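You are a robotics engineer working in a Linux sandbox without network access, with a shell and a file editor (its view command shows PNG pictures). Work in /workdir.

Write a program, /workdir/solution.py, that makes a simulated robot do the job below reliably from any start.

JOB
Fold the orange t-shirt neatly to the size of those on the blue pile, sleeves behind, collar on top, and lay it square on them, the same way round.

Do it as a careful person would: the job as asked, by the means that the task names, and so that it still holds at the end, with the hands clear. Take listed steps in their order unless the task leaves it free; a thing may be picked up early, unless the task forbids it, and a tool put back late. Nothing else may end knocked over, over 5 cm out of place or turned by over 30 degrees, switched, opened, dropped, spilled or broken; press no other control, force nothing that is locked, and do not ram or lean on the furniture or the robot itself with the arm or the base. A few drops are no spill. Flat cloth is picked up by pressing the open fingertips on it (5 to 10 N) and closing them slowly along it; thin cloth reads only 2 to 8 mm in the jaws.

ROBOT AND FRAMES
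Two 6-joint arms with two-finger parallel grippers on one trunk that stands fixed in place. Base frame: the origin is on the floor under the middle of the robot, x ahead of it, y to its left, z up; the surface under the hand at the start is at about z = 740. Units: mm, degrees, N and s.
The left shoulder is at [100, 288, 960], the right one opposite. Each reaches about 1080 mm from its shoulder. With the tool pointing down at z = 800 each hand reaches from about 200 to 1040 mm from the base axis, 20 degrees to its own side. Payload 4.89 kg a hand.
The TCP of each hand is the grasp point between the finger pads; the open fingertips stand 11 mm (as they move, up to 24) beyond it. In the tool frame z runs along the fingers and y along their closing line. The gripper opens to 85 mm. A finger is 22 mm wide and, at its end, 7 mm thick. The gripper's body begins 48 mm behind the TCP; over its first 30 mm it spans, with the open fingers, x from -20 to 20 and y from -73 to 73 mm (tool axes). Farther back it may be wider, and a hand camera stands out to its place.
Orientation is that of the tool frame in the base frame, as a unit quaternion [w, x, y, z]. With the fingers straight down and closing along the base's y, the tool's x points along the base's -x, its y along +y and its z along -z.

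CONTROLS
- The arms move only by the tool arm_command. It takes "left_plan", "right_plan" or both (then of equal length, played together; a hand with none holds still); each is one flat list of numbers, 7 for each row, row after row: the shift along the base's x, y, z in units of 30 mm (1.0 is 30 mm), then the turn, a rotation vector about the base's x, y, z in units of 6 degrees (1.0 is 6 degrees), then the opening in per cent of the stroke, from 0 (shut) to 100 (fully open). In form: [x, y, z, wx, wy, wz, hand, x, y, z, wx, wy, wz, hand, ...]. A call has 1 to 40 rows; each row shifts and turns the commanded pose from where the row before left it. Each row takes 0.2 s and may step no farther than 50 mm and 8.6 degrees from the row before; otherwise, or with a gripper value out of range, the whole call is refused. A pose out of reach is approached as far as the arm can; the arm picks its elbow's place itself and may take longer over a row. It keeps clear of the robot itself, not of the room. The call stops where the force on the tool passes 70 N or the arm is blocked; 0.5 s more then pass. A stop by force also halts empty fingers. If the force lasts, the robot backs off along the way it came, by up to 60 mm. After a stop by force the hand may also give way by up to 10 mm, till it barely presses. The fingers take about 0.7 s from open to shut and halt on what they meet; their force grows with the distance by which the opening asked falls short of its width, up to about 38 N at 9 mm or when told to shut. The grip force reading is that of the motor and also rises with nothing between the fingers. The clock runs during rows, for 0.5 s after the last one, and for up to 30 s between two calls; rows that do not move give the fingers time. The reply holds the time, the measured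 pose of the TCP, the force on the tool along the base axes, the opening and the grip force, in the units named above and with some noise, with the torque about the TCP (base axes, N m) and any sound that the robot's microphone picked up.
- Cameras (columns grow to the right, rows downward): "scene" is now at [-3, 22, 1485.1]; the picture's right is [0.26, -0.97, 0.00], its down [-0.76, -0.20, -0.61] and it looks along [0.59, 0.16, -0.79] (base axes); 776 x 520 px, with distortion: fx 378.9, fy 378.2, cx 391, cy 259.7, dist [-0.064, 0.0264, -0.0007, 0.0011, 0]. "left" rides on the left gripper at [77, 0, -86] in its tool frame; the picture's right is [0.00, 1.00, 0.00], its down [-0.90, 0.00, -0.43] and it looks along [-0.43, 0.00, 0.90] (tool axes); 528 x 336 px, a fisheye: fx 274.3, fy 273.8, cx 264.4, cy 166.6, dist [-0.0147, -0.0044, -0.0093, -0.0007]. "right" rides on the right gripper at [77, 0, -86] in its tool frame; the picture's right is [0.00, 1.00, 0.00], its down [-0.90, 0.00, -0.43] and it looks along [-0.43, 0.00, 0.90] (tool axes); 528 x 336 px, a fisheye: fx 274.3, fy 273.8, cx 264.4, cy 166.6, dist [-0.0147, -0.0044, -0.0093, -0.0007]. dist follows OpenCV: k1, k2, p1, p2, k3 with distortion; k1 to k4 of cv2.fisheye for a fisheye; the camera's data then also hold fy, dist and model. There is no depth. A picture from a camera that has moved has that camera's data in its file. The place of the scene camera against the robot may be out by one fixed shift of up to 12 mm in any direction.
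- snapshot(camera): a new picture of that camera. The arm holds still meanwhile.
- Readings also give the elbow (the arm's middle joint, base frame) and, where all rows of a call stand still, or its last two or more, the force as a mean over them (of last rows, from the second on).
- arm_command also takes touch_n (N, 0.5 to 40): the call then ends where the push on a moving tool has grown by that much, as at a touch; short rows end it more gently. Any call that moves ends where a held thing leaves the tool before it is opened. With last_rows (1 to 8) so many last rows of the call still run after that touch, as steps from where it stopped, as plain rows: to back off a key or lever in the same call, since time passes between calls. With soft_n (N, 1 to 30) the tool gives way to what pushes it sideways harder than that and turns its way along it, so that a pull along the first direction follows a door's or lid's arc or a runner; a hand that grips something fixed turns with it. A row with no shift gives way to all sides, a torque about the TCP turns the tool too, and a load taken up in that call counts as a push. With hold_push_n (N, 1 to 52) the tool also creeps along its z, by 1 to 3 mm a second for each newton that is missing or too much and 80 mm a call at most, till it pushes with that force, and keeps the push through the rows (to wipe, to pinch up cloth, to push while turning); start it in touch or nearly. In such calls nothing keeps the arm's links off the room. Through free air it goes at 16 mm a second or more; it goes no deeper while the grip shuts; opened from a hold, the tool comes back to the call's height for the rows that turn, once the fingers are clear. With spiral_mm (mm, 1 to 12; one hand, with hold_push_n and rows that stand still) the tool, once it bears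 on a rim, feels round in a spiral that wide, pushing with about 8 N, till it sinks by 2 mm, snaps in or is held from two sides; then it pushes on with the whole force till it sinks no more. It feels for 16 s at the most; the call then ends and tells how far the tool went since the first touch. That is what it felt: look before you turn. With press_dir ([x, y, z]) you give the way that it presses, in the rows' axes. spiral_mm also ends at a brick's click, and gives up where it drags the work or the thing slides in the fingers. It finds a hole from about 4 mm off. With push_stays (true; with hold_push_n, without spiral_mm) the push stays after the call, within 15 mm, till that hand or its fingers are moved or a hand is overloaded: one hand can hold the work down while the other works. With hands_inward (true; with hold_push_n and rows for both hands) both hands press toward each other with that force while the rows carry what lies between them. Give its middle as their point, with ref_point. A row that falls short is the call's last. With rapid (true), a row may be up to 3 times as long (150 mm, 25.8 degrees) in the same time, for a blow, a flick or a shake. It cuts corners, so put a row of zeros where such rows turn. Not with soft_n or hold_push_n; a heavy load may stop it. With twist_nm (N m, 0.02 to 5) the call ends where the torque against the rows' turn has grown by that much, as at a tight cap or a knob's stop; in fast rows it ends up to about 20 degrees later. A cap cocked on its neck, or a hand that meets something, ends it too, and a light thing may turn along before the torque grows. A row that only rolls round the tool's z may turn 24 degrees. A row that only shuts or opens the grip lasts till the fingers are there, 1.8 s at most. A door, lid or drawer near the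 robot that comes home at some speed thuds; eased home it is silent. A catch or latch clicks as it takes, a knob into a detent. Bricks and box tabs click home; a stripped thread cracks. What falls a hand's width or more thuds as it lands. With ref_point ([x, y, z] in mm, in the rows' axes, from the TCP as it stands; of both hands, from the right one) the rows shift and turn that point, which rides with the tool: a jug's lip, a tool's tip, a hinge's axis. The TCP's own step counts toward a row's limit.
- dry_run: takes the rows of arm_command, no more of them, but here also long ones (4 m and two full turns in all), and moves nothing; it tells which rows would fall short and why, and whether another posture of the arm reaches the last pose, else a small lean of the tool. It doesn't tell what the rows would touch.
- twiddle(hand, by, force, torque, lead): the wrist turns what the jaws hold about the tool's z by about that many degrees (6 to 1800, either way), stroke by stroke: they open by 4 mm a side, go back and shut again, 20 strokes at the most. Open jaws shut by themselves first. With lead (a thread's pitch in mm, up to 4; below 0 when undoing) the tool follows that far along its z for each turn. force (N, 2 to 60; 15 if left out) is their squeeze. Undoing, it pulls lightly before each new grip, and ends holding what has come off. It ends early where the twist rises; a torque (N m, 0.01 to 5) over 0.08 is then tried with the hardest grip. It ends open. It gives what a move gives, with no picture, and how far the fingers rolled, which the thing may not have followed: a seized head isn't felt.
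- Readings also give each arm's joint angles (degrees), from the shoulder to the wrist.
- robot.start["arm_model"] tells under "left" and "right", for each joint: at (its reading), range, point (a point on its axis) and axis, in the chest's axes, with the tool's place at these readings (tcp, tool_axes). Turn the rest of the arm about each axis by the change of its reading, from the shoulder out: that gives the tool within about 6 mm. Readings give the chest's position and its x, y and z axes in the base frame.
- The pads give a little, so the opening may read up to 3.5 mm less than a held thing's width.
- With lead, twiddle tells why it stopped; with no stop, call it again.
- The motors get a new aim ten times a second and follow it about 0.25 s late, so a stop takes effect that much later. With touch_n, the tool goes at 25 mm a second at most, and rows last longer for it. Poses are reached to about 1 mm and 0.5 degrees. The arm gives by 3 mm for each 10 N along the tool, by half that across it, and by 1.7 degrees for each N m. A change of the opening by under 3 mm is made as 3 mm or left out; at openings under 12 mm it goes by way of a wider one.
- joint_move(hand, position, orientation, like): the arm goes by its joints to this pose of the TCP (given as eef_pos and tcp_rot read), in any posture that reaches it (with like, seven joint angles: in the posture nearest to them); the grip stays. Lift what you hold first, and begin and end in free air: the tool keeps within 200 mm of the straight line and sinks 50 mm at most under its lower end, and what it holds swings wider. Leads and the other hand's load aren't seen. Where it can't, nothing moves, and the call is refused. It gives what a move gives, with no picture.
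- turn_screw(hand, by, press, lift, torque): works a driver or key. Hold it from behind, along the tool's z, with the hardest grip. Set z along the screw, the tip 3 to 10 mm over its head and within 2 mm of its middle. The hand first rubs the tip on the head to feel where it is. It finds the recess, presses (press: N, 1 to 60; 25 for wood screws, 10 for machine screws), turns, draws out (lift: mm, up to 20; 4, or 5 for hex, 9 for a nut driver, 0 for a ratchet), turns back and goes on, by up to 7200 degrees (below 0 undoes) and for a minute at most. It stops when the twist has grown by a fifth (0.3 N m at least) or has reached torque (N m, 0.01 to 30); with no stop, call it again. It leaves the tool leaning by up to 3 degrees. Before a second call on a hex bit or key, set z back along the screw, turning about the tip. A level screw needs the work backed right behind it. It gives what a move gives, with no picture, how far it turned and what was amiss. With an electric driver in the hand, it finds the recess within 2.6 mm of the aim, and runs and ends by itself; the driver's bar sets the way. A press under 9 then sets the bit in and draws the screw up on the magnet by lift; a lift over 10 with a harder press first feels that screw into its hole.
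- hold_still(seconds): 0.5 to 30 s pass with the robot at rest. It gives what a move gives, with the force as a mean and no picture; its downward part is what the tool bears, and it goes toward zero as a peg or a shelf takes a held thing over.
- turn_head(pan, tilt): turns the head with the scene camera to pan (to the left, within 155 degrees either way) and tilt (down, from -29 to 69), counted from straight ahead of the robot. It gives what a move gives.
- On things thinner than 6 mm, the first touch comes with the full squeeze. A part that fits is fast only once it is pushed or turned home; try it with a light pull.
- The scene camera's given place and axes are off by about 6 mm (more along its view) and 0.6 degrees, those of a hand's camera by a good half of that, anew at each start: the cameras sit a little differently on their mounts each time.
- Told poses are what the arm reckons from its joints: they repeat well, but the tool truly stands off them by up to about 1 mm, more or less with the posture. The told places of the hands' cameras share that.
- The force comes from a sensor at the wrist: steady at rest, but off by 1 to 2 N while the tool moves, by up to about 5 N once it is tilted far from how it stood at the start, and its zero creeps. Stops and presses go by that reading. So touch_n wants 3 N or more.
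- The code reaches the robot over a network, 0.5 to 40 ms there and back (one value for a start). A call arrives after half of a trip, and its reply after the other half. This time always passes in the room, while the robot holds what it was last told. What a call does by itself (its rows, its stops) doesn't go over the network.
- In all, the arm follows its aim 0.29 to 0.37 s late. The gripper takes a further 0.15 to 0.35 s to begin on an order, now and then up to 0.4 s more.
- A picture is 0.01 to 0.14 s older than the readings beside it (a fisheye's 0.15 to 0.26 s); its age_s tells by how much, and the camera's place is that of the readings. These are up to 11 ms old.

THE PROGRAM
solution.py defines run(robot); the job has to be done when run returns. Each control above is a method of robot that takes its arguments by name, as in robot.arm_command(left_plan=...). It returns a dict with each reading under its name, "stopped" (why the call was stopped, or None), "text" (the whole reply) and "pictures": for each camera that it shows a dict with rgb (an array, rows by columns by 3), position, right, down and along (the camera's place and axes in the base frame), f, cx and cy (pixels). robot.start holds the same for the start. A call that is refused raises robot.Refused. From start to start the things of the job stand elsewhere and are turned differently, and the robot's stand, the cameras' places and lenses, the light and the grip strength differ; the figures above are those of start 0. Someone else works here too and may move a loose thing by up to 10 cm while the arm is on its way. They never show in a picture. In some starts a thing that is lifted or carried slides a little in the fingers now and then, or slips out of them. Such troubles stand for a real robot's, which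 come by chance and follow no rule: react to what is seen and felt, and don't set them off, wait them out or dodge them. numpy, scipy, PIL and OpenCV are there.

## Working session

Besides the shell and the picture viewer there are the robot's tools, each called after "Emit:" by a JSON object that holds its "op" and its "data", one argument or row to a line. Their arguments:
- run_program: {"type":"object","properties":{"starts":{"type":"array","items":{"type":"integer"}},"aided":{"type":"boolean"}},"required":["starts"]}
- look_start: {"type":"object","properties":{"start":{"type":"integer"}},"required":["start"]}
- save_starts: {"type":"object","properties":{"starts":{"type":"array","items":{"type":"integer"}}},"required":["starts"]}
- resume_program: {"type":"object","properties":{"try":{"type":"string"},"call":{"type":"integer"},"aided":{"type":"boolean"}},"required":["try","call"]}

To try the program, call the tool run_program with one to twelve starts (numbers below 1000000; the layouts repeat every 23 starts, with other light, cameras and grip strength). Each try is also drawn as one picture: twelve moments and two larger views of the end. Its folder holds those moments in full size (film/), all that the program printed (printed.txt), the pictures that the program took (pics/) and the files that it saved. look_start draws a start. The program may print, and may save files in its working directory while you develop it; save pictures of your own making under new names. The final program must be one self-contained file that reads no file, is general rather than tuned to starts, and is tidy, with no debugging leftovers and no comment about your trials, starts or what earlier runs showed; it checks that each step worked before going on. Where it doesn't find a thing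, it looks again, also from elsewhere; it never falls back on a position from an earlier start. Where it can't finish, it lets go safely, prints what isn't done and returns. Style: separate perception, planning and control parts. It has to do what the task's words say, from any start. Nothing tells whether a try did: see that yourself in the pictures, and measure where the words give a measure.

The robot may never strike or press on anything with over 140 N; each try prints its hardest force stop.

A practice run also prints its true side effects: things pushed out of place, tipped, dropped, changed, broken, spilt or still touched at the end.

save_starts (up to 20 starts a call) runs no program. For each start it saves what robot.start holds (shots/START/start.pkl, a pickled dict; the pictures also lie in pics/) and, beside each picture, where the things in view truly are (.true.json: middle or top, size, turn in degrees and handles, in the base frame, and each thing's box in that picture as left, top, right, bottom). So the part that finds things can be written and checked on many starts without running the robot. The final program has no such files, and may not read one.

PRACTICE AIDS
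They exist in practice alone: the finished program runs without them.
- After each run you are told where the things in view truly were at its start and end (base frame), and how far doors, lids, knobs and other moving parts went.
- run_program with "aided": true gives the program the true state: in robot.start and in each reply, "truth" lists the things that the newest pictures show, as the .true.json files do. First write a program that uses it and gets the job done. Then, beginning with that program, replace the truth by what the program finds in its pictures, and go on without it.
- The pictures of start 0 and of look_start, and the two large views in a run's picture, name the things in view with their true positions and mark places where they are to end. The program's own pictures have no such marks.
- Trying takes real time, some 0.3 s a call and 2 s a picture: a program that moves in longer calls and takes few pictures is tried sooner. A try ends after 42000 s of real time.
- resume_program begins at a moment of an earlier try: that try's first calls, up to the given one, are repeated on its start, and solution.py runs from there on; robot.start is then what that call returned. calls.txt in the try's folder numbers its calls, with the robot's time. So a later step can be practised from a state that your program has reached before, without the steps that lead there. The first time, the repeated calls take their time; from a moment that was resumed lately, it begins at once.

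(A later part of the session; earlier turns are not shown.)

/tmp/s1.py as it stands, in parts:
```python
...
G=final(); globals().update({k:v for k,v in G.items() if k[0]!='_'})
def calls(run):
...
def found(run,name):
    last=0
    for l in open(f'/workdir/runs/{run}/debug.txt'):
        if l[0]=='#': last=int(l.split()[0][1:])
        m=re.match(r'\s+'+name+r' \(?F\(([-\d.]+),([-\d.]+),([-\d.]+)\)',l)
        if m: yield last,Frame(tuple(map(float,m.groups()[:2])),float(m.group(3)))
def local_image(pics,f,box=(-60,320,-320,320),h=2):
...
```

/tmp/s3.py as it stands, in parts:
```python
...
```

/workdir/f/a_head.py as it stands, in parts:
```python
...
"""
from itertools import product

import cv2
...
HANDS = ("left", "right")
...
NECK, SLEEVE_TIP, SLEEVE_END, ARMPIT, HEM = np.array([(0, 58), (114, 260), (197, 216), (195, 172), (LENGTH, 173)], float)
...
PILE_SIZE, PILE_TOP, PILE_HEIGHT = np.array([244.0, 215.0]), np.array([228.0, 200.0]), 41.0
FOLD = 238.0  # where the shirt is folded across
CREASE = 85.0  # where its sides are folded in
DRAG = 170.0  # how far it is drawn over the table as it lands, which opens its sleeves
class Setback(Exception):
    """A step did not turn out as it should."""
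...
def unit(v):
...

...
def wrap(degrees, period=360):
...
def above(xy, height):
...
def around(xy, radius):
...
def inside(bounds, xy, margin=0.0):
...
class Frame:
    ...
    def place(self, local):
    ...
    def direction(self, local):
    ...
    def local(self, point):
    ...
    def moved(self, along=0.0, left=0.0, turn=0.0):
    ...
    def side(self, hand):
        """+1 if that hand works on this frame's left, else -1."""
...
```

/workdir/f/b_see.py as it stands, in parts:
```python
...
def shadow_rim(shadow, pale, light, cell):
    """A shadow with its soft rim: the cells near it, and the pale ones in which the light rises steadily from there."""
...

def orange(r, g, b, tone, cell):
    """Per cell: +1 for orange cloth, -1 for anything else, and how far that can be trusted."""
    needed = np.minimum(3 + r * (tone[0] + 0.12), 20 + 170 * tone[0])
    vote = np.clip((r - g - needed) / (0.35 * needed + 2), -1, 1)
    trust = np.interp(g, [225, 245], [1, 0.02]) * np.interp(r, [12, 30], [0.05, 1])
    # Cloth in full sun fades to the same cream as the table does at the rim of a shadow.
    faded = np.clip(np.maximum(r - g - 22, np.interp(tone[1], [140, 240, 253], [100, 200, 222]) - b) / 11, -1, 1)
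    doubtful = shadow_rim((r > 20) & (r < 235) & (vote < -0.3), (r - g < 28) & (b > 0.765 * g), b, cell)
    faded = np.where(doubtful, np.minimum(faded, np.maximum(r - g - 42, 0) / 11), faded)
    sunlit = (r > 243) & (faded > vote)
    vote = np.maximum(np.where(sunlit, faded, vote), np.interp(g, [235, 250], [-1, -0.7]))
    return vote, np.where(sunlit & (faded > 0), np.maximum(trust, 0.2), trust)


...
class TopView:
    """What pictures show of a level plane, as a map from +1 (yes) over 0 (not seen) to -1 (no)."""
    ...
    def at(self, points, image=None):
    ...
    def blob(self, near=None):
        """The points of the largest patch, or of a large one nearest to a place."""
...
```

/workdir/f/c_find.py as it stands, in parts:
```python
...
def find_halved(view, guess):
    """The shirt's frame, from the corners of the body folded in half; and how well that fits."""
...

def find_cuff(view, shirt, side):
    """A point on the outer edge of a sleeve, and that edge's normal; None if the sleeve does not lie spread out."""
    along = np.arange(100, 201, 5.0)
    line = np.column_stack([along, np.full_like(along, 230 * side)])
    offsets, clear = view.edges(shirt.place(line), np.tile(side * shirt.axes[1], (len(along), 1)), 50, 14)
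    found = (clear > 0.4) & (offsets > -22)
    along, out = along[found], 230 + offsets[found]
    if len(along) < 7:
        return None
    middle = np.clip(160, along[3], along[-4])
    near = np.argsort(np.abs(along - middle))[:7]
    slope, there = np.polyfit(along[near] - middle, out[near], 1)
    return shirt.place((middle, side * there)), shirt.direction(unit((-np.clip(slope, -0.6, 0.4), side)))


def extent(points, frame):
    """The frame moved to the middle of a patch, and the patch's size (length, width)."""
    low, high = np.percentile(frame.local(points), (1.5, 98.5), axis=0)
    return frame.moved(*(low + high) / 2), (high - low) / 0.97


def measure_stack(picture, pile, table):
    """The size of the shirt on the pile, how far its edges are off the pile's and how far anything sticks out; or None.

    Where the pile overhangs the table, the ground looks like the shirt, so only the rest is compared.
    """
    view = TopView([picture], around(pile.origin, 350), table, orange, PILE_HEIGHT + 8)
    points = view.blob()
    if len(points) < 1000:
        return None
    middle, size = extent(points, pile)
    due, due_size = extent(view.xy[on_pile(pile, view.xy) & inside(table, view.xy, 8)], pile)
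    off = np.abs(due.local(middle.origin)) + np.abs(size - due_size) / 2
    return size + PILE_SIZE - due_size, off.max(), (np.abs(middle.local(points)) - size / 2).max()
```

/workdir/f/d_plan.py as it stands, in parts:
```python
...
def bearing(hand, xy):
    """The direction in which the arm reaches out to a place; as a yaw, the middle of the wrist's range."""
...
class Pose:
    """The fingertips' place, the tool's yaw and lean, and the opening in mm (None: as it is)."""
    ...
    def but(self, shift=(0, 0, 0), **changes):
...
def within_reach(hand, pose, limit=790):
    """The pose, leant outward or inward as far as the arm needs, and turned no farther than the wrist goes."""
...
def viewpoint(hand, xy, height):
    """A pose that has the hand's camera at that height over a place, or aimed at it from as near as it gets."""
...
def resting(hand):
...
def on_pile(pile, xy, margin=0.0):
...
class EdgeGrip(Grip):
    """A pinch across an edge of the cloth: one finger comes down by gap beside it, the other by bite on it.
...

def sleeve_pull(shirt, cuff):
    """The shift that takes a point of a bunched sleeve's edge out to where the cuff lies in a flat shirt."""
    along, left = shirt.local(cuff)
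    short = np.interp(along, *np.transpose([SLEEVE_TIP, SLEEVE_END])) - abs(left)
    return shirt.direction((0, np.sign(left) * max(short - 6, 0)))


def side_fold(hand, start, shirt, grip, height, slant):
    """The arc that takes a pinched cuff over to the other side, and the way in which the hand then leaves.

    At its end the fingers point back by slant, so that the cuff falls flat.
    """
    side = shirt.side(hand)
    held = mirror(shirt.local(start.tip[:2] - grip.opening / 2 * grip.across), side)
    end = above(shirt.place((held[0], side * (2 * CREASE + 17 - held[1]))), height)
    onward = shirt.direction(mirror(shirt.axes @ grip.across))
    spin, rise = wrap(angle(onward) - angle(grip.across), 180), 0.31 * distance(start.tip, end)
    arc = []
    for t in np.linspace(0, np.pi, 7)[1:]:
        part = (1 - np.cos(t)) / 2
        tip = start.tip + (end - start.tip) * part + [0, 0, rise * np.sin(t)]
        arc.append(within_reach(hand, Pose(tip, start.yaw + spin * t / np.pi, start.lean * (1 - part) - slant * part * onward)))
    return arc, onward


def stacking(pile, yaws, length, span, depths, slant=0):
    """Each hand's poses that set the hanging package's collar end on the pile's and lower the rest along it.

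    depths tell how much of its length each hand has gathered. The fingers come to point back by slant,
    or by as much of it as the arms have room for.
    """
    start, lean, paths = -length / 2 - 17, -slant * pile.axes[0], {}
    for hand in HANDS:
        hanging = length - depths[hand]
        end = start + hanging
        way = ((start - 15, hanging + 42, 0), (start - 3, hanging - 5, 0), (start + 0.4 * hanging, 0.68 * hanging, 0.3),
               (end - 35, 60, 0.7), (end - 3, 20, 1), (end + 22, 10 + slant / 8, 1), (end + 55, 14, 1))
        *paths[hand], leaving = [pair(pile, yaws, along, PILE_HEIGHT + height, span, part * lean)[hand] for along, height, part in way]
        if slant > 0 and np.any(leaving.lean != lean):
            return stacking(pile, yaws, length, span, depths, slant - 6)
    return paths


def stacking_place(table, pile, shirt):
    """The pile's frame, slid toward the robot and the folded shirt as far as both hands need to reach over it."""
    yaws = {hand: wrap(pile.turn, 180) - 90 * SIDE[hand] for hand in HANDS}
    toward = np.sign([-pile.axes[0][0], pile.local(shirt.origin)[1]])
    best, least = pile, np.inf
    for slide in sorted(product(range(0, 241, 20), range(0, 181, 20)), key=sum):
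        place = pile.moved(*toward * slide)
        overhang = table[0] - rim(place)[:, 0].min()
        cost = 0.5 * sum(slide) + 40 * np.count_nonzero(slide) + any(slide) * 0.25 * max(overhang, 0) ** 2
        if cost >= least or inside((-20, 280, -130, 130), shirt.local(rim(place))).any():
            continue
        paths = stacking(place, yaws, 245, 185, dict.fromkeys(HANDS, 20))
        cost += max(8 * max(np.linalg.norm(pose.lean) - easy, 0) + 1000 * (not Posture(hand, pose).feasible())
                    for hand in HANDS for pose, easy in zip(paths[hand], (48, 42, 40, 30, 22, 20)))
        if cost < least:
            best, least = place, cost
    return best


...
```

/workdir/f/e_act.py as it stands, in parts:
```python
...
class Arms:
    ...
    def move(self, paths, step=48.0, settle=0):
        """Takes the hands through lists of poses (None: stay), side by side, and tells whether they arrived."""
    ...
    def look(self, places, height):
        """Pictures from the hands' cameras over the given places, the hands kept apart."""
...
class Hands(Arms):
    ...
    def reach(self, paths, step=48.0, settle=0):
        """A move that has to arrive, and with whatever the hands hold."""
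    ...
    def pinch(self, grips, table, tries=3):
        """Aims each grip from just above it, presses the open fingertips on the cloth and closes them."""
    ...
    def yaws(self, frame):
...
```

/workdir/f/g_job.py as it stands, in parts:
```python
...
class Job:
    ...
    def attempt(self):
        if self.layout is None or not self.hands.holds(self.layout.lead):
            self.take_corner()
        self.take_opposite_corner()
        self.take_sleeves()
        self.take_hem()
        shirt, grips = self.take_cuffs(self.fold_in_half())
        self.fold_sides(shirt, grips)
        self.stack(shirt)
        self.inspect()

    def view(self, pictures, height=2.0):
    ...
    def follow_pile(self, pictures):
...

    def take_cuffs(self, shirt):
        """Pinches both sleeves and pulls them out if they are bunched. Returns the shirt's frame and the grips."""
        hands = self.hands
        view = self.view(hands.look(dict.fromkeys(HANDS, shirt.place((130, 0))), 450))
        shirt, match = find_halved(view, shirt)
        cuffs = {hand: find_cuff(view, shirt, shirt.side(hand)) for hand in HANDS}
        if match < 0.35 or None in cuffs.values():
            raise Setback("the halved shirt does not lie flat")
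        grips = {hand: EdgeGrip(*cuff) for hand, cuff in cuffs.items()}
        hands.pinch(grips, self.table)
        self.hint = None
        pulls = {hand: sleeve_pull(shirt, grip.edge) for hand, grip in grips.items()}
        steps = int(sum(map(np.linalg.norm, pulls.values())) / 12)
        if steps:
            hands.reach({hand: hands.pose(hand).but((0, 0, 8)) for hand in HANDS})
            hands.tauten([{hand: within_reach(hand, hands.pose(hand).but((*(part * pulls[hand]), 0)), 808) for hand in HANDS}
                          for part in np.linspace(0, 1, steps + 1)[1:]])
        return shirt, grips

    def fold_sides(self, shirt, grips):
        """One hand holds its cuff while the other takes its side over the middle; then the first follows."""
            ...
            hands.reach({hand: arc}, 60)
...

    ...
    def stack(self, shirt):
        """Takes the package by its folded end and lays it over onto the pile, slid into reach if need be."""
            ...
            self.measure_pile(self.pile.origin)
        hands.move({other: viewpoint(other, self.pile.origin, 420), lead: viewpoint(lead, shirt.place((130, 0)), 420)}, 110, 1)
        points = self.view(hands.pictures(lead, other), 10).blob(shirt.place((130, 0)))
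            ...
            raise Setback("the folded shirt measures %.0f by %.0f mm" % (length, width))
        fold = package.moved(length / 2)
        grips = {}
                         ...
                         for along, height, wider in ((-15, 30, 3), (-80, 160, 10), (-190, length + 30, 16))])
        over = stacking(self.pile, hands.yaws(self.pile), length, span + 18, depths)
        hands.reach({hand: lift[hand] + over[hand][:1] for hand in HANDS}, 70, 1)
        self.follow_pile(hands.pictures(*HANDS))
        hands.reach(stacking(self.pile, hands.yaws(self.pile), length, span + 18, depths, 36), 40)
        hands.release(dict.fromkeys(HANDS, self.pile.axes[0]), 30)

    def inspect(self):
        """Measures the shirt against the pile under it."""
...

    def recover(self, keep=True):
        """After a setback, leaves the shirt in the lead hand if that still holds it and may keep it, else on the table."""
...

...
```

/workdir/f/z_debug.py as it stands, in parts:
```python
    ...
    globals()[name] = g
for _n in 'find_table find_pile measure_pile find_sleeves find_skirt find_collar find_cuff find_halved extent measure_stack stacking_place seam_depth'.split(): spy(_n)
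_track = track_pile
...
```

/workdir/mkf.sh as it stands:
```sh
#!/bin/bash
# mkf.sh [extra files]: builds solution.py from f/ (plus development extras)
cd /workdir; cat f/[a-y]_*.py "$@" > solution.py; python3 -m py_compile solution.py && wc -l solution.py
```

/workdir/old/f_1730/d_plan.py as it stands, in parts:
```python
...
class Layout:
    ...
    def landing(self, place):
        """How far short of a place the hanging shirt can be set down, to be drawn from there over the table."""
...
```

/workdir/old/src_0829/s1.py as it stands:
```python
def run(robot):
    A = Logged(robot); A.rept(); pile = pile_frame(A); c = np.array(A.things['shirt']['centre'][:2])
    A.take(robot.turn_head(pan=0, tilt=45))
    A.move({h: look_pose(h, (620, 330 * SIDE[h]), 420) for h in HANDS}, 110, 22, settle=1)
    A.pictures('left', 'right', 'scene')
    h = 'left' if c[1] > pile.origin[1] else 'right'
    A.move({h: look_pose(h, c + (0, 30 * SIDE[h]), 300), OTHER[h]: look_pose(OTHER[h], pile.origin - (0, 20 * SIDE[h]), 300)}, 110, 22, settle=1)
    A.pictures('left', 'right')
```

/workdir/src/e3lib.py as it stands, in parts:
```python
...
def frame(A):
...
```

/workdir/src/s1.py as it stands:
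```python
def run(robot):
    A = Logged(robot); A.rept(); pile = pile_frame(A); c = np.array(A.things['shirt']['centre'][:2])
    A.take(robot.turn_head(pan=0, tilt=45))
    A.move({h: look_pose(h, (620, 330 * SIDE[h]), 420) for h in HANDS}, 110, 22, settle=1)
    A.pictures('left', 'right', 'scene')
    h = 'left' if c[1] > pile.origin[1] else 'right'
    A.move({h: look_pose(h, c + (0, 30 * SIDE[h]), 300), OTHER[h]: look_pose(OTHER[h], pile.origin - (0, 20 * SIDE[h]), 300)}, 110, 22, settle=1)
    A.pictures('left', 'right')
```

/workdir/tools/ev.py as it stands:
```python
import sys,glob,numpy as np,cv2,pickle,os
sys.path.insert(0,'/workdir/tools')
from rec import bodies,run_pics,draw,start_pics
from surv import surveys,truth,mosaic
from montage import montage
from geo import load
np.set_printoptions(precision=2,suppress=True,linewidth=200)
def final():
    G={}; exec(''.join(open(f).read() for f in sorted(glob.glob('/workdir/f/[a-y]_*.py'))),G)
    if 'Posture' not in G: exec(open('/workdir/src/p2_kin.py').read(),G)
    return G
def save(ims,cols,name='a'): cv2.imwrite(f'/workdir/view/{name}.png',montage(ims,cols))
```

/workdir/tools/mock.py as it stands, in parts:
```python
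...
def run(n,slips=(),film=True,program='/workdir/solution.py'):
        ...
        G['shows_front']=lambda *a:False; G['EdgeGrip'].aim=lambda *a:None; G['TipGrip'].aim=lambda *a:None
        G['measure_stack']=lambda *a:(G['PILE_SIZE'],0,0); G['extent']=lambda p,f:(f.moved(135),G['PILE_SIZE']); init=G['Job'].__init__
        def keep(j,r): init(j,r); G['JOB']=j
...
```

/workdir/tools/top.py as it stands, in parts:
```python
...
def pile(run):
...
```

```bash
cd /tmp && cat > s6.py <<'E'
from s1 import *
ims=[]
for run in sys.argv[1:]:
    C=calls(run)
    L=open(f'/workdir/runs/{run}/debug.txt').read().split('\n')
    for k,f in found(run,'extent'):
        if k+1 in C and k+2 in C:
            im=local_image([C[k+1]],f,(-170,170,-160,160),12); im=cv2.resize(im,None,fx=1.4,fy=1.4,interpolation=cv2.INTER_CUBIC)
            cv2.rectangle(im,(int(1.4*(160-107.5)),int(1.4*(170-122))),(int(1.4*(160+107.5)),int(1.4*(170+122))),(255,0,0),1)
            cv2.putText(im,run,(4,14),0,.5,(255,0,0)); ims.append(im)
save(ims,3)
E
python3 s6.py 020_start8 022_start34 023_start30 024_start50 026_start65 026_start70
```

```text
(no output)
```

View /workdir/view/a.png

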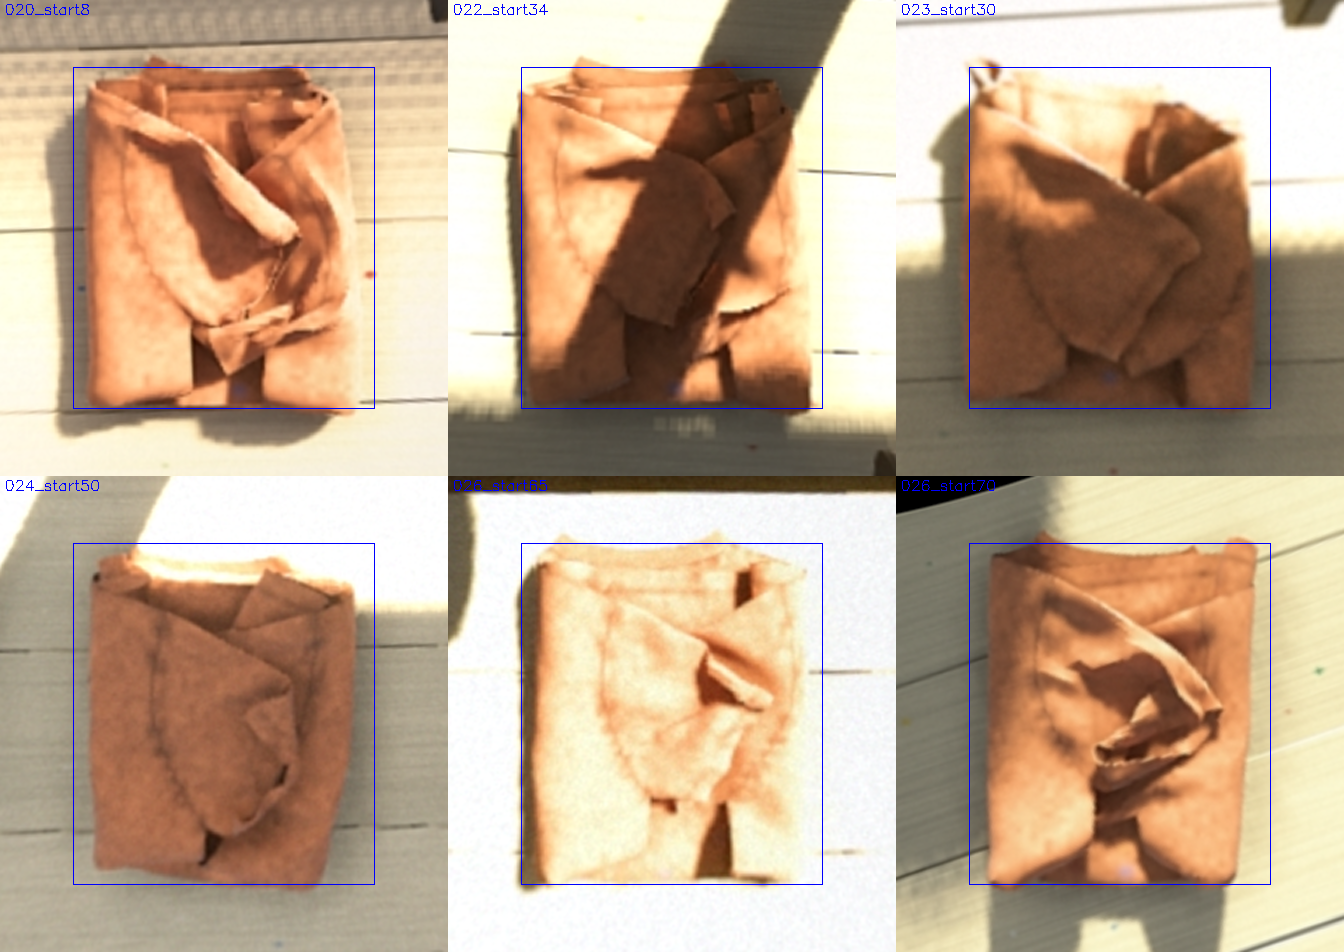

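```bash
cd /tmp && python3 s3.py 020_start8 022_start34 023_start30 024_start50 026_start65
```

```text
(no output)
```

View /workdir/view/a.png

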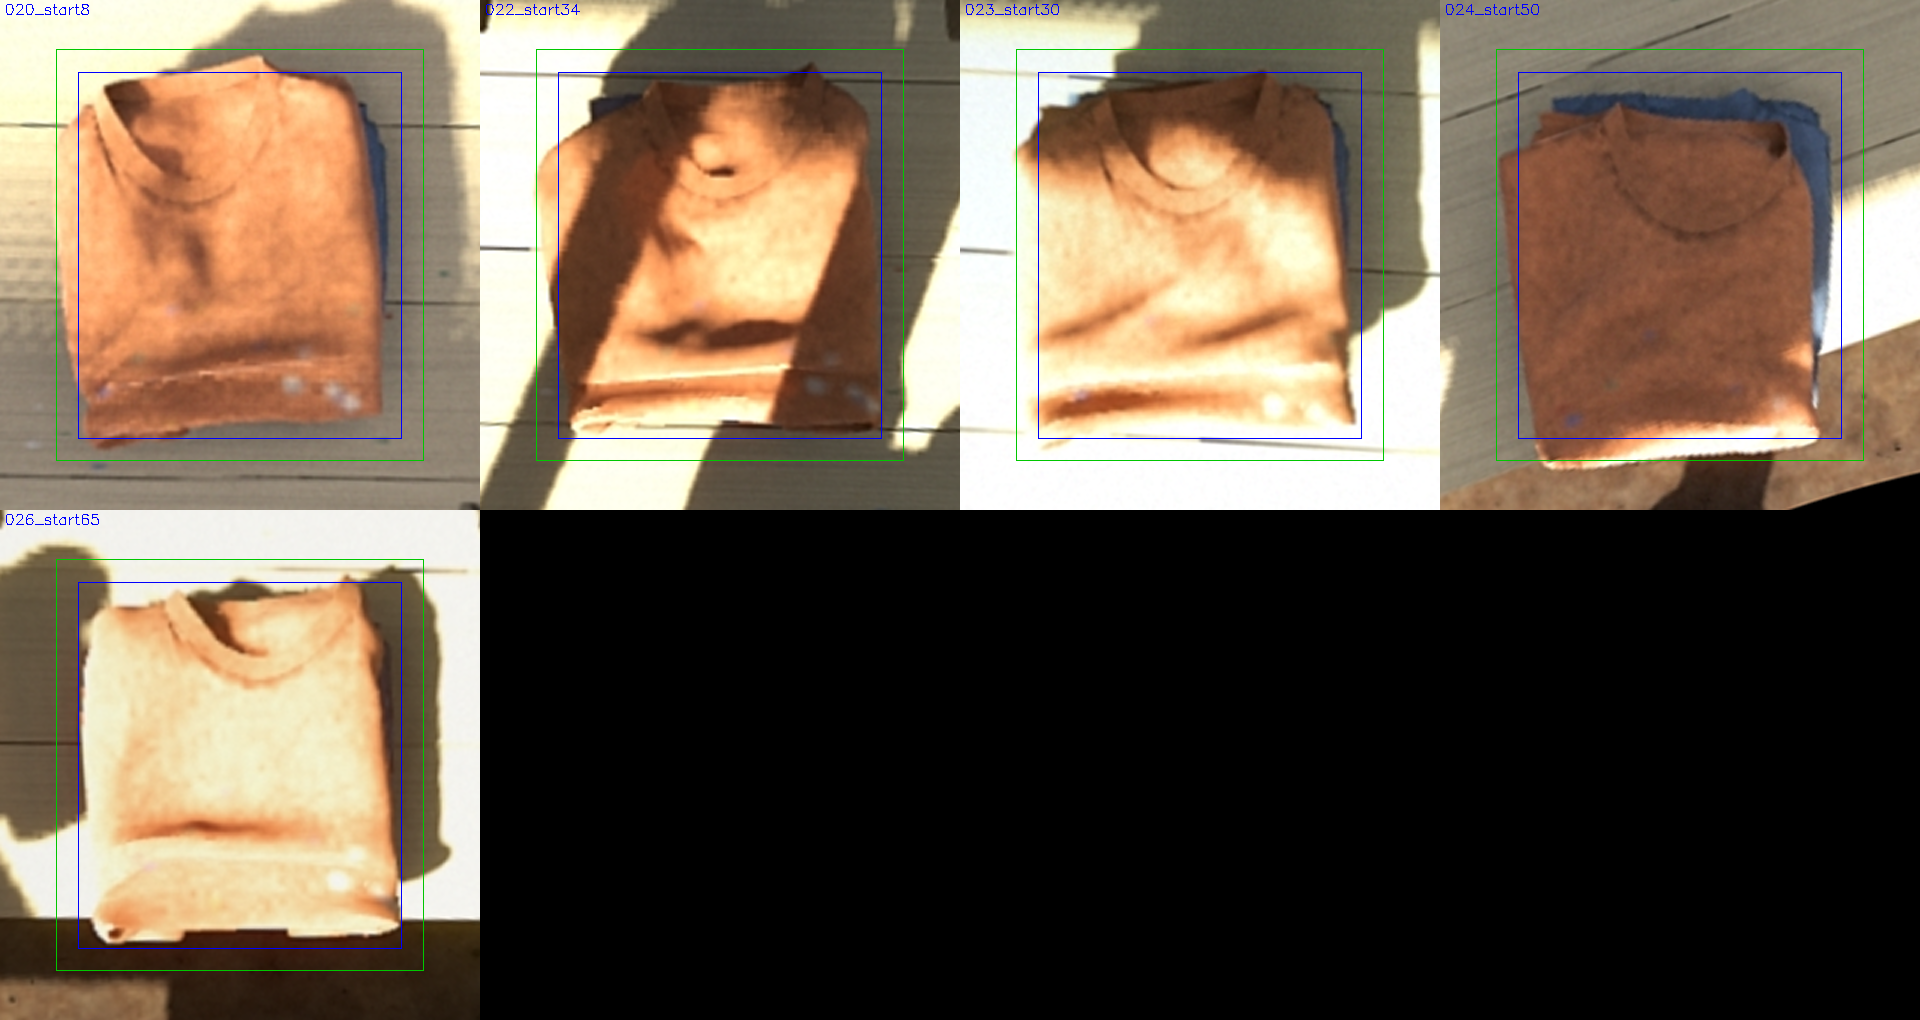

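```bash
cd /workdir && cp -r f old/f_1930 && python3 - <<'E'
import re
def sub(path,a,b):
    s=open(path).read(); assert s.count(a)==1,(path,a,s.count(a)); open(path,'w').write(s.replace(a,b))
# perception
sub('f/b_see.py','''def orange(r, g, b, tone, cell):
    """Per cell: +1 for orange cloth, -1 for anything else, and how far that can be trusted."""
''','''def orange(r, g, b, tone, cell, wary=True):
    """Per cell: +1 for orange cloth, -1 for anything else, and how far that can be trusted."""
''')
sub('f/b_see.py','''    doubtful = shadow_rim((r > 20) & (r < 235) & (vote < -0.3), (r - g < 28) & (b > 0.765 * g), b, cell)
    faded = np.where(doubtful, np.minimum(faded, np.maximum(r - g - 42, 0) / 11), faded)
''','''    if wary:
        doubtful = shadow_rim((r > 20) & (r < 235) & (vote < -0.3), (r - g < 28) & (b > 0.765 * g), b, cell)
        faded = np.where(doubtful, np.minimum(faded, np.maximum(r - g - 42, 0) / 11), faded)
''')
sub('f/a_head.py','from itertools import product\n','from functools import partial\nfrom itertools import product\n')
E
cat > /tmp/s7.py <<'E'
from s1 import *
ims=[]
for run in '020_start8 022_start34 023_start30 024_start50 026_start65'.split():
    C=calls(run); pile=list(found(run,'measure_pile'))[-1][1]
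    k=[int(l.split()[0][1:]) for l in open(f'/workdir/runs/{run}/debug.txt') if l[0]=='#' and re.search(r'[ /]inspect ',l)][-1]+1
    T={'020_start8':(207,992,-752,652)}.get(run) or eval(re.search(r'find_table (.*)',open(f'/workdir/runs/{run}/debug.txt').read()).group(1))
    for kk in [k]+([167] if '65' in run else []):
        im=local_image([C[kk]],pile,(-200,200,-200,200),50); im=cv2.resize(im,None,fx=1.5,fy=1.5,interpolation=cv2.INTER_CUBIC)
        a,b=np.meshgrid(np.arange(-200,200,1/1.5),np.arange(-200,200,1/1.5),indexing='ij')
        for wary,col in ((False,(255,0,255)),(True,(0,200,0))):
            v=TopView([C[kk]],around(pile.origin,350),T,partial(orange,wary=wary),PILE_HEIGHT+8); m=v.at(pile.place(np.stack([a,b],-1)))
            cs,_=cv2.findContours((m>.1).astype(np.uint8),cv2.RETR_LIST,cv2.CHAIN_APPROX_NONE); cv2.drawContours(im,cs,-1,col,1)
            mid,size=extent(v.blob(),pile); print(run,kk,wary,pile.local(mid.origin)-size/2,pile.local(mid.origin)+size/2)
        ims.append(im)
save(ims,3)
E
cd /tmp && python3 s7.py
```

```text
020_start8 42 False [-125.2  -292.35] [119.2   95.17]
020_start8 42 True [-125.13 -121.  ] [120.84  92.93]
022_start34 89 False [-117.18 -118.  ] [117.3  105.28]
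022_start34 89 True [-117.28 -116.98] [115.87 105.31]
023_start30 86 False [-115.52 -115.33] [117.25  99.29]
023_start30 86 True [-115.75 -115.  ] [117.08  98.39]
024_start50 186 False [ -93.97 -115.8 ] [118.94  86.82]
024_start50 186 True [ -93.97 -115.8 ] [118.94  86.82]
026_start65 149 False [-125.11 -101.  ] [111.24 104.35]
026_start65 149 True [-116.8   -85.24] [110.47 104.62]
026_start65 167 False [-123.77 -105.27] [111.1  104.16]
026_start65 167 True [-117.94  -87.15] [109.56 103.02]
```

View /workdir/view/a.png

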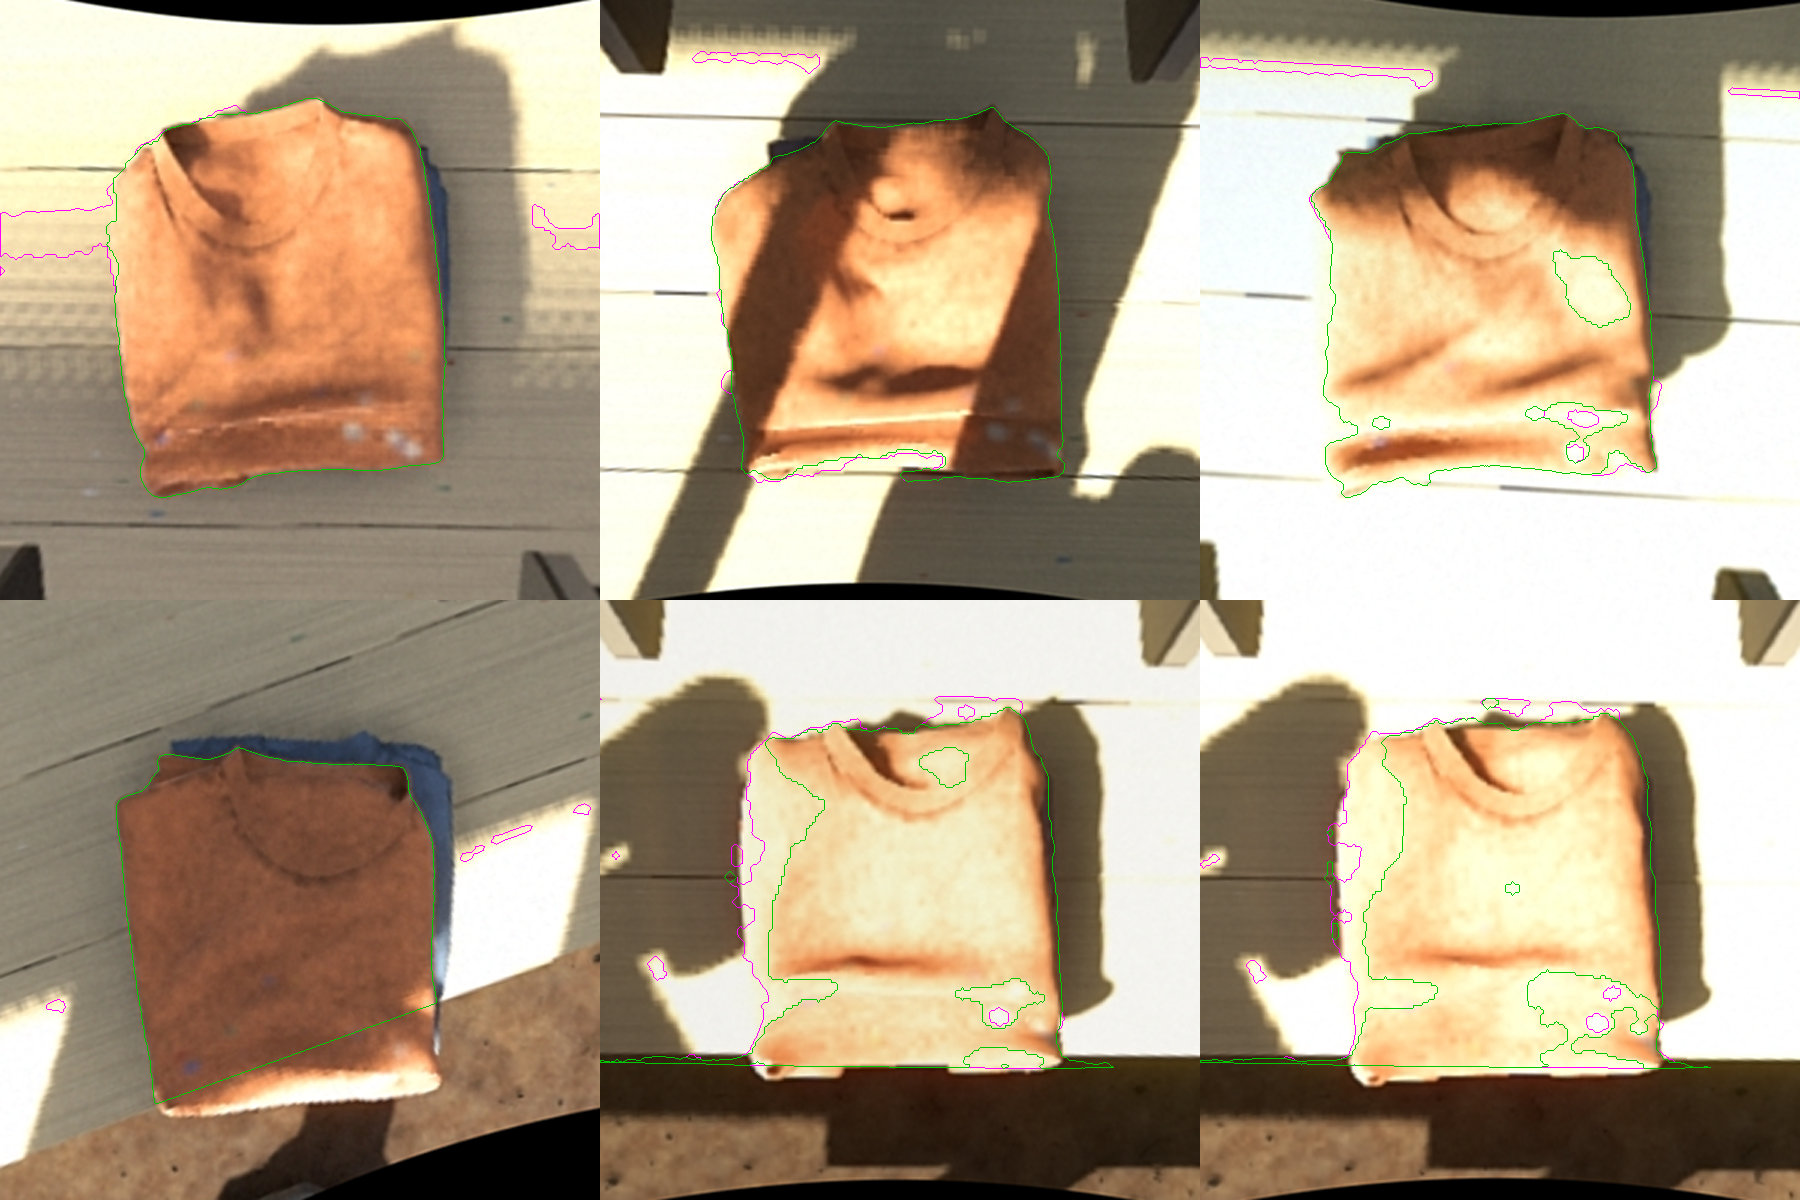

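```bash
cd /workdir && python3 - <<'E'
def sub(path,a,b):
    s=open(path).read(); assert s.count(a)==1,(path,a,s.count(a)); open(path,'w').write(s.replace(a,b))
def cut(path,start,end,new):
    s=open(path).read(); i=s.index(start); j=s.index(end,i) if end else len(s); open(path,'w').write(s[:i]+new+s[j:])
cut('f/c_find.py','def find_cuff',None,'''def find_cuff(view, shirt, side):
    """A point on the outer edge of a sleeve, and that edge's normal; None if no sleeve stands out from the body."""
    along = np.arange(20, 231, 5.0)
    line = np.column_stack([along, np.full_like(along, 218 * side)])
    offsets, clear = view.edges(shirt.place(line), np.tile(side * shirt.axes[1], (len(along), 1)), 60, 14)
    out = 218 + offsets
    corners = np.where(clear > 0.4, np.clip(out, 165, 200), HEM[1])
    beyond = (out - np.interp(along, (30, 220), (np.median(corners[:5]), np.median(corners[-5:])))) * (clear > 0.4)
    along, out = along[beyond > 10], out[beyond > 10]
    if len(along) < 10 or np.sum(beyond > 20) < 5:
        return None
    middle = np.clip(155, along[3], along[-5])
    near = np.argsort(np.abs(along - middle))[:7]
    slope, there = np.polyfit(along[near] - middle, out[near], 1)
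    return shirt.place((middle, side * there)), shirt.direction(unit((-np.clip(slope, -0.6, 0.4), side)))


def measure_folded(pictures, frame, table, height):
    """The folded shirt's middle, its size and how far anything sticks out of it; None if it is not seen.

    A sunlit edge may or may not be cloth, and beyond the table the ground looks like the shirt.
    Within that doubt, the edges are taken to be those of a shirt of the pile's size at the given frame.
    """
    def edges(points):
        low, high = np.percentile(frame.local(points), (1.5, 98.5), axis=0)
        return np.array([-low, high]) + 0.0155 * (high - low)

    views = [TopView(pictures, around(frame.origin, 350), table, partial(orange, wary=wary), height) for wary in (True, False)]
    sure, likely = (view.blob(frame.origin) for view in views)
    if min(len(sure), len(likely)) < 1000:
        return None
    cells = views[0].xy
    due = edges(cells[on_pile(frame, cells) & inside(table, cells, 8)])
    found = np.clip(due, edges(sure), edges(likely))
    low, high = found - due
    stray = (np.array([-frame.local(sure), frame.local(sure)]).max(1) - found).max()
    return frame.moved(*(high - low) / 2), PILE_SIZE + low + high, stray


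''')
sub('f/a_head.py','CREASE = 85.0','CREASE = 88.0')
cut('f/d_plan.py','def sleeve_pull','def side_fold','')
sub('f/d_plan.py','(end + 22, 10 + slant / 8, 1), (end + 55, 14, 1))','(end + 27, 10 + slant / 8, 1), (end + 58, 14, 1))')
sub('f/d_plan.py','''def stacking_place(''','''def landing(pile, first):
    """Where to aim the package, whose collar end swings toward the side that the first hand folded."""
    return pile.moved(0, -6 * pile.side(first), 3 * pile.side(first))


def pats(hand, pile):
    """Poses in which the open fingertips press the shirt on the pile flat."""
    middle = bearing(hand, pile.origin)
    spots = [(along, left) for along, way in ((-65, 1), (0, -1), (62, 1)) for left in (25 * way, -25 * way)]
    return [within_reach(hand, Pose(above(pile.place(spot), PILE_HEIGHT + 1), middle + wrap(pile.turn - middle, 180), opening=85.0))
            for spot in spots]


def stacking_place(''')
cut('f/g_job.py','    def take_cuffs','    def fold_sides','''    def take_cuffs(self, shirt):
        """Pinches both sleeves. Returns the shirt's frame and the grips."""
        view = self.view(self.hands.look(dict.fromkeys(HANDS, shirt.place((130, 0))), 450))
        shirt, match = find_halved(view, shirt)
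        cuffs = {hand: find_cuff(view, shirt, shirt.side(hand)) for hand in HANDS}
        if match < 0.35 or None in cuffs.values():
            raise Setback("the halved shirt does not lie flat")
        grips = {hand: EdgeGrip(*cuff) for hand, cuff in cuffs.items()}
        self.hands.pinch(grips, self.table)
        self.hint = None
        return shirt, grips

''')
cut('f/g_job.py','        hands.move({other: viewpoint(other, self.pile.origin, 420), lead:','        fold = package.moved','''        due = shirt.moved(PILE_SIZE[0] / 2)
        hands.move({other: viewpoint(other, self.pile.origin, 420), lead: viewpoint(lead, due.origin, 420)}, 110, 1)
        pictures = hands.pictures(lead, other)
        self.follow_pile(pictures)
        measures = measure_folded(pictures, due, self.table, 10)
        if measures is None:
            raise Setback("the folded shirt is not to be seen")
        package, (length, width), _ = measures
        if np.abs((length, width) - PILE_SIZE).max() > 30:
            raise Setback("the folded shirt measures %.0f by %.0f mm" % (length, width))
''')
sub('f/g_job.py','over = stacking(self.pile, hands.yaws(self.pile), length, span + 18, depths)','aim = landing(self.pile, lead)\n        over = stacking(aim, hands.yaws(aim), length, span + 18, depths)')
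sub('f/g_job.py','        hands.reach(stacking(self.pile, hands.yaws(self.pile), length, span + 18, depths, 36), 40)','        aim = landing(self.pile, lead)\n        hands.reach(stacking(aim, hands.yaws(aim), length, span + 18, depths, 36), 40)')
cut('f/g_job.py','    def inspect','    def recover','''    def smooth(self):
        """Pats the shirt flat on the pile."""
        hands, lead, other = self.hands, self.layout.lead, self.layout.other
        poses = pats(other, self.pile)
        hands.move({lead: resting(lead), other: [None, poses[0].but((0, 0, 100))]}, 110)
        for pose in poses:
            hands.move({other: [pose.but((0, 0, 55)), pose.but((0, 0, 18)), pose]})
            hands.move({other: pose.but((0, 0, 55))}, 60)

    def inspect(self):
        """Measures the shirt against the pile under it."""
        measures = measure_folded(self.hands.look({self.layout.other: self.pile.origin}, 460), self.pile, self.table, PILE_HEIGHT + 8)
        if measures is None:
            raise Setback("the shirt is not on the pile")
        middle, size, stray = measures
        off = (np.abs(self.pile.local(middle.origin)) + np.abs(size - PILE_SIZE) / 2).max()
        print("The shirt measures %.0f by %.0f mm and lies within %.0f mm of the pile's edges." % (*size, off))
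        if max(*np.abs(size - PILE_SIZE), off) > 24 or stray > 17:
            raise Setback("the shirt does not lie square on the pile")

''')
sub('f/g_job.py','        self.stack(shirt)\n','        self.stack(shirt)\n        self.smooth()\n')
sub('f/z_debug.py','find_halved extent measure_stack','find_halved measure_folded')
sub('tools/mock.py',"G['measure_stack']=lambda *a:(G['PILE_SIZE'],0,0); G['extent']=lambda p,f:(f.moved(135),G['PILE_SIZE']);","G['measure_folded']=lambda p,f,t,h:(f.moved(13*(h<20)),G['PILE_SIZE'],0);")
E
./mkf.sh; cat > /tmp/s8.py <<'E'
from s1 import *
for run in '020_start8 022_start34 023_start26 023_start30 024_start50 026_start65 026_start70'.split():
    C=calls(run)
    T={'020_start8':(207,992,-752,652)}.get(run) or eval(re.search(r'find_table (.*)',open(f'/workdir/runs/{run}/debug.txt').read()).group(1))
    H=list(found(run,'find_halved'))
    for k,f in H:
        v=TopView([C[k+1],C[k+2]],T,T); r=[find_cuff(v,f,s) for s in (-1,1)]
        print(run,k,[None if x is None else (f.local(x[0]).round(),(f.axes@x[1]).round(2)) for x in r])
    for k,f in found(run,'extent'):
        if k+1 in C and k+2 in C:
            due=[h for kk,h in H if kk<k][-1][0:1] if 0 else [h for kk,h in H if kk<k][-1].moved(122)
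            m,s,st=measure_folded([C[k+1],C[k+2]],due,T,10); print('   package',due.local(m.origin),s,round(st))
    ks=[int(l.split()[0][1:]) for l in open(f'/workdir/runs/{run}/debug.txt') if l[0]=='#' and re.search(r'[ /]inspect ',l)]
    if ks:
        pile=list(found(run,'measure_pile'))[-1][1]; m,s,st=measure_folded([C[ks[-1]+1]],pile,T,49); print('   stack',pile.local(m.origin),s,round(st))
E
cd /tmp; python3 s8.py
```

```text
1272 solution.py
020_start8 7 [(array([ 155., -228.]), array([ 0.51, -0.86])), (array([155., 241.]), array([0.51, 0.86]))]
   package [14.46 12.49] [243.84 208.7 ] 9
   stack [ -2.97 -12.91] [244.35 216.1 ] 12
022_start34 52 [(array([ 155., -245.]), array([ 0.51, -0.86])), (array([150., 231.]), array([0.51, 0.86]))]
   package [1.18 7.18] [243.32 221.29] 9
   stack [ 0.06 -5.85] [234.6  222.41] 10
023_start26 63 [None, (array([155., 233.]), array([0.42, 0.91]))]
023_start26 115 [None, (array([155., 212.]), array([0.51, 0.86]))]
   package [0.94 1.89] [237.99 211.22] 16
023_start30 51 [(array([ 155., -254.]), array([ 0.51, -0.86])), (array([155., 232.]), array([0.31, 0.95]))]
   package [11.06 23.67] [240.21 223.29] 11
   stack [ 0.86 -7.86] [232.77 214.39] 13
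024_start50 139 [(array([ 155., -238.]), array([ 0.26, -0.97])), (array([140., 195.]), array([0.37, 0.93]))]
   package [8.58 3.05] [241.46 190.03] 17
   stack [ 16.36 -14.  ] [220.18 202.9 ] 14
026_start65 53 [(array([ 125., -197.]), array([ 0.29, -0.96])), (array([155., 231.]), array([0.46, 0.89]))]
026_start65 107 [(array([ 155., -202.]), array([ 0.39, -0.92])), (array([155., 228.]), array([0.42, 0.91]))]
   package [1.99 7.01] [244. 205.] 8
   stack [-0.    1.65] [244.   205.03] 7
026_start70 53 [(array([ 145., -218.]), array([ 0.51, -0.86])), (array([155., 246.]), array([0.49, 0.87]))]
026_start70 126 [(array([ 130., -198.]), array([ 0.38, -0.93])), (array([155., 234.]), array([0.31, 0.95]))]
   package [ 4.39 -2.7 ] [241.51 185.46] 7
```

```bash
cd /workdir && sed -i 's/measure_folded(pictures, due, self.table, 10)/measure_folded(pictures[0], due, self.table, 12)/; s/measure_folded(self.hands.look({self.layout.other: self.pile.origin}, 460), self.pile/measure_folded(*self.hands.look({self.layout.other: self.pile.origin}, 460), self.pile/' f/g_job.py && sed -i 's/def measure_folded(pictures, frame/def measure_folded(picture, frame/; s/views = \[TopView(pictures, around(frame.origin, 350)/views = [TopView([picture], around(frame.origin, 350)/' f/c_find.py && ./mkf.sh && sed -i 's/measure_folded(\[C\[k+1\],C\[k+2\]\],due,T,10)/measure_folded(C[k+1],due,T,12)/; s/measure_folded(\[C\[ks\[-1\]+1\]\]/measure_folded(C[ks[-1]+1]/' /tmp/s8.py && (cd /tmp; python3 s8.py | grep -E "package|stack"); time (seq 0 22 | EASY=1 timeout 550 xargs -P2 -I{} sh -c 'python3 tools/mock.py {} 2>&1 | tail -4')
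```

```text
1272 solution.py
   package [14.5  9.4] [242.69 202.42] 10
   stack [ -2.97 -12.91] [244.35 216.1 ] 12
   package [0.74 0.6 ] [241.86 208.35] 7
   stack [ 0.06 -5.85] [234.6  222.41] 10
   package [2.75 1.79] [234.57 211.42] 9
   package [15.36 14.03] [230.86 204.87] 13
   stack [ 0.86 -7.86] [232.77 214.39] 13
   package [13.38  0.23] [230.28 186.26] 7
   stack [ 16.36 -14.  ] [220.18 202.9 ] 14
   package [2.01 0.03] [240.06 194.38] 8
   stack [-0.    1.65] [244.   205.03] 7
   package [ 4.7  -2.84] [239.42 184.55] 8
The shirt measures 244 by 215 mm and lies within 0 mm of the pile's edges.
END 1 t121 awake84 pics28 along -92.0 97.0 across -99.0 162.0 neck [-31.  90.] issues 0 pile moved [0. 0.]
The shirt measures 244 by 215 mm and lies within 0 mm of the pile's edges.
END 0 t124 awake87 pics28 along -116.0 94.0 across -101.0 159.0 neck [-76.  -4.] issues 0 pile moved [0. 0.]
The shirt measures 244 by 215 mm and lies within 0 mm of the pile's edges.
END 2 t119 awake79 pics28 along -107.0 98.0 across -102.0 95.0 neck [-72. -49.] issues 0 pile moved [0. 0.]
   !!! 47 arms 5
The shirt measures 244 by 215 mm and lies within 0 mm of the pile's edges.
END 3 t123 awake87 pics28 along -113.0 92.0 across -105.0 117.0 neck [-76.  59.] issues 1 pile moved [0. 0.]
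The shirt measures 244 by 215 mm and lies within 0 mm of the pile's edges.
END 5 t118 awake82 pics28 along -114.0 103.0 across -119.0 127.0 neck [-88. -49.] issues 0 pile moved [0. 0.]
   !!! 84 reach left 820 at [ 889. -264. 1046.]
   !!! 87 reach left 820 at [ 889. -264. 1046.]
The shirt measures 244 by 215 mm and lies within 0 mm of the pile's edges.
END 4 t154 awake100 pics29 along -114.0 101.0 across -97.0 172.0 neck [-16. -17.] issues 2 pile moved [-1. -3.]
The shirt measures 244 by 215 mm and lies within 0 mm of the pile's edges.
END 6 t121 awake75 pics28 along -99.0 94.0 across -101.0 106.0 neck [-43.  20.] issues 0 pile moved [0. 0.]
The shirt measures 244 by 215 mm and lies within 0 mm of the pile's edges.
END 7 t135 awake90 pics29 along -189.0 82.0 across -94.0 116.0 neck [ 51. -56.] issues 0 pile moved [0. 5.]
The shirt measures 244 by 215 mm and lies within 0 mm of the pile's edges.
END 8 t137 awake92 pics29 along -96.0 130.0 across -114.0 108.0 neck [-70. -48.] issues 0 pile moved [-1.  0.]
The shirt measures 244 by 215 mm and lies within 0 mm of the pile's edges.
END 9 t123 awake87 pics28 along -164.0 38.0 across -95.0 149.0 neck [-114.   -4.] issues 0 pile moved [0. 0.]
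   !!! 64 arms 2
The shirt measures 244 by 215 mm and lies within 0 mm of the pile's edges.
END 10 t123 awake86 pics28 along -88.0 113.0 across -120.0 112.0 neck [-70.  21.] issues 1 pile moved [0. 0.]
The shirt measures 244 by 215 mm and lies within 0 mm of the pile's edges.
END 11 t134 awake91 pics29 along -94.0 88.0 across -105.0 134.0 neck [-72.  48.] issues 0 pile moved [5. 0.]
The shirt measures 244 by 215 mm and lies within 0 mm of the pile's edges.
END 12 t121 awake85 pics28 along -120.0 113.0 across -100.0 110.0 neck [-65. -11.] issues 0 pile moved [0. 0.]
The shirt measures 244 by 215 mm and lies within 0 mm of the pile's edges.
END 13 t120 awake69 pics28 along -60.0 96.0 across -106.0 107.0 neck [-52.  -1.] issues 0 pile moved [0. 0.]
The shirt measures 244 by 215 mm and lies within 0 mm of the pile's edges.
END 14 t119 awake84 pics28 along -110.0 116.0 across -102.0 109.0 neck [-93.  29.] issues 0 pile moved [0. 0.]
The shirt measures 244 by 215 mm and lies within 0 mm of the pile's edges.
END 15 t118 awake82 pics28 along -118.0 43.0 across -100.0 134.0 neck [-69.  -8.] issues 0 pile moved [0. 0.]
The shirt measures 244 by 215 mm and lies within 0 mm of the pile's edges.
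END 16 t124 awake87 pics28 along -103.0 120.0 across -102.0 100.0 neck [  27. -102.] issues 0 pile moved [0. 0.]
The shirt measures 244 by 215 mm and lies within 0 mm of the pile's edges.
END 17 t119 awake83 pics28 along -127.0 107.0 across -101.0 101.0 neck [96. 35.] issues 0 pile moved [0. 0.]
The shirt measures 244 by 215 mm and lies within 0 mm of the pile's edges.
END 18 t137 awake72 pics29 along -89.0 133.0 across -100.0 111.0 neck [-3. 79.] issues 0 pile moved [ 7. -1.]
The shirt measures 244 by 215 mm and lies within 0 mm of the pile's edges.
END 19 t141 awake94 pics29 along -114.0 107.0 across -168.0 102.0 neck [ -73. -120.] issues 0 pile moved [-0.  2.]
The shirt measures 244 by 215 mm and lies within 0 mm of the pile's edges.
END 20 t139 awake77 pics29 along -202.0 106.0 across -110.0 111.0 neck [-64.  66.] issues 0 pile moved [-2. -1.]
The shirt measures 244 by 215 mm and lies within 0 mm of the pile's edges.
END 21 t136 awake68 pics29 along -111.0 127.0 across -120.0 117.0 neck [-58. -87.] issues 0 pile moved [-3. -0.]
The shirt measures 244 by 215 mm and lies within 0 mm of the pile's edges.
END 22 t136 awake92 pics29 along -112.0 95.0 across -115.0 120.0 neck [-60.  48.] issues 0 pile moved [ 1. -1.]
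real	2m7.845s
user	3m55.917s
sys	0m3.689s
```

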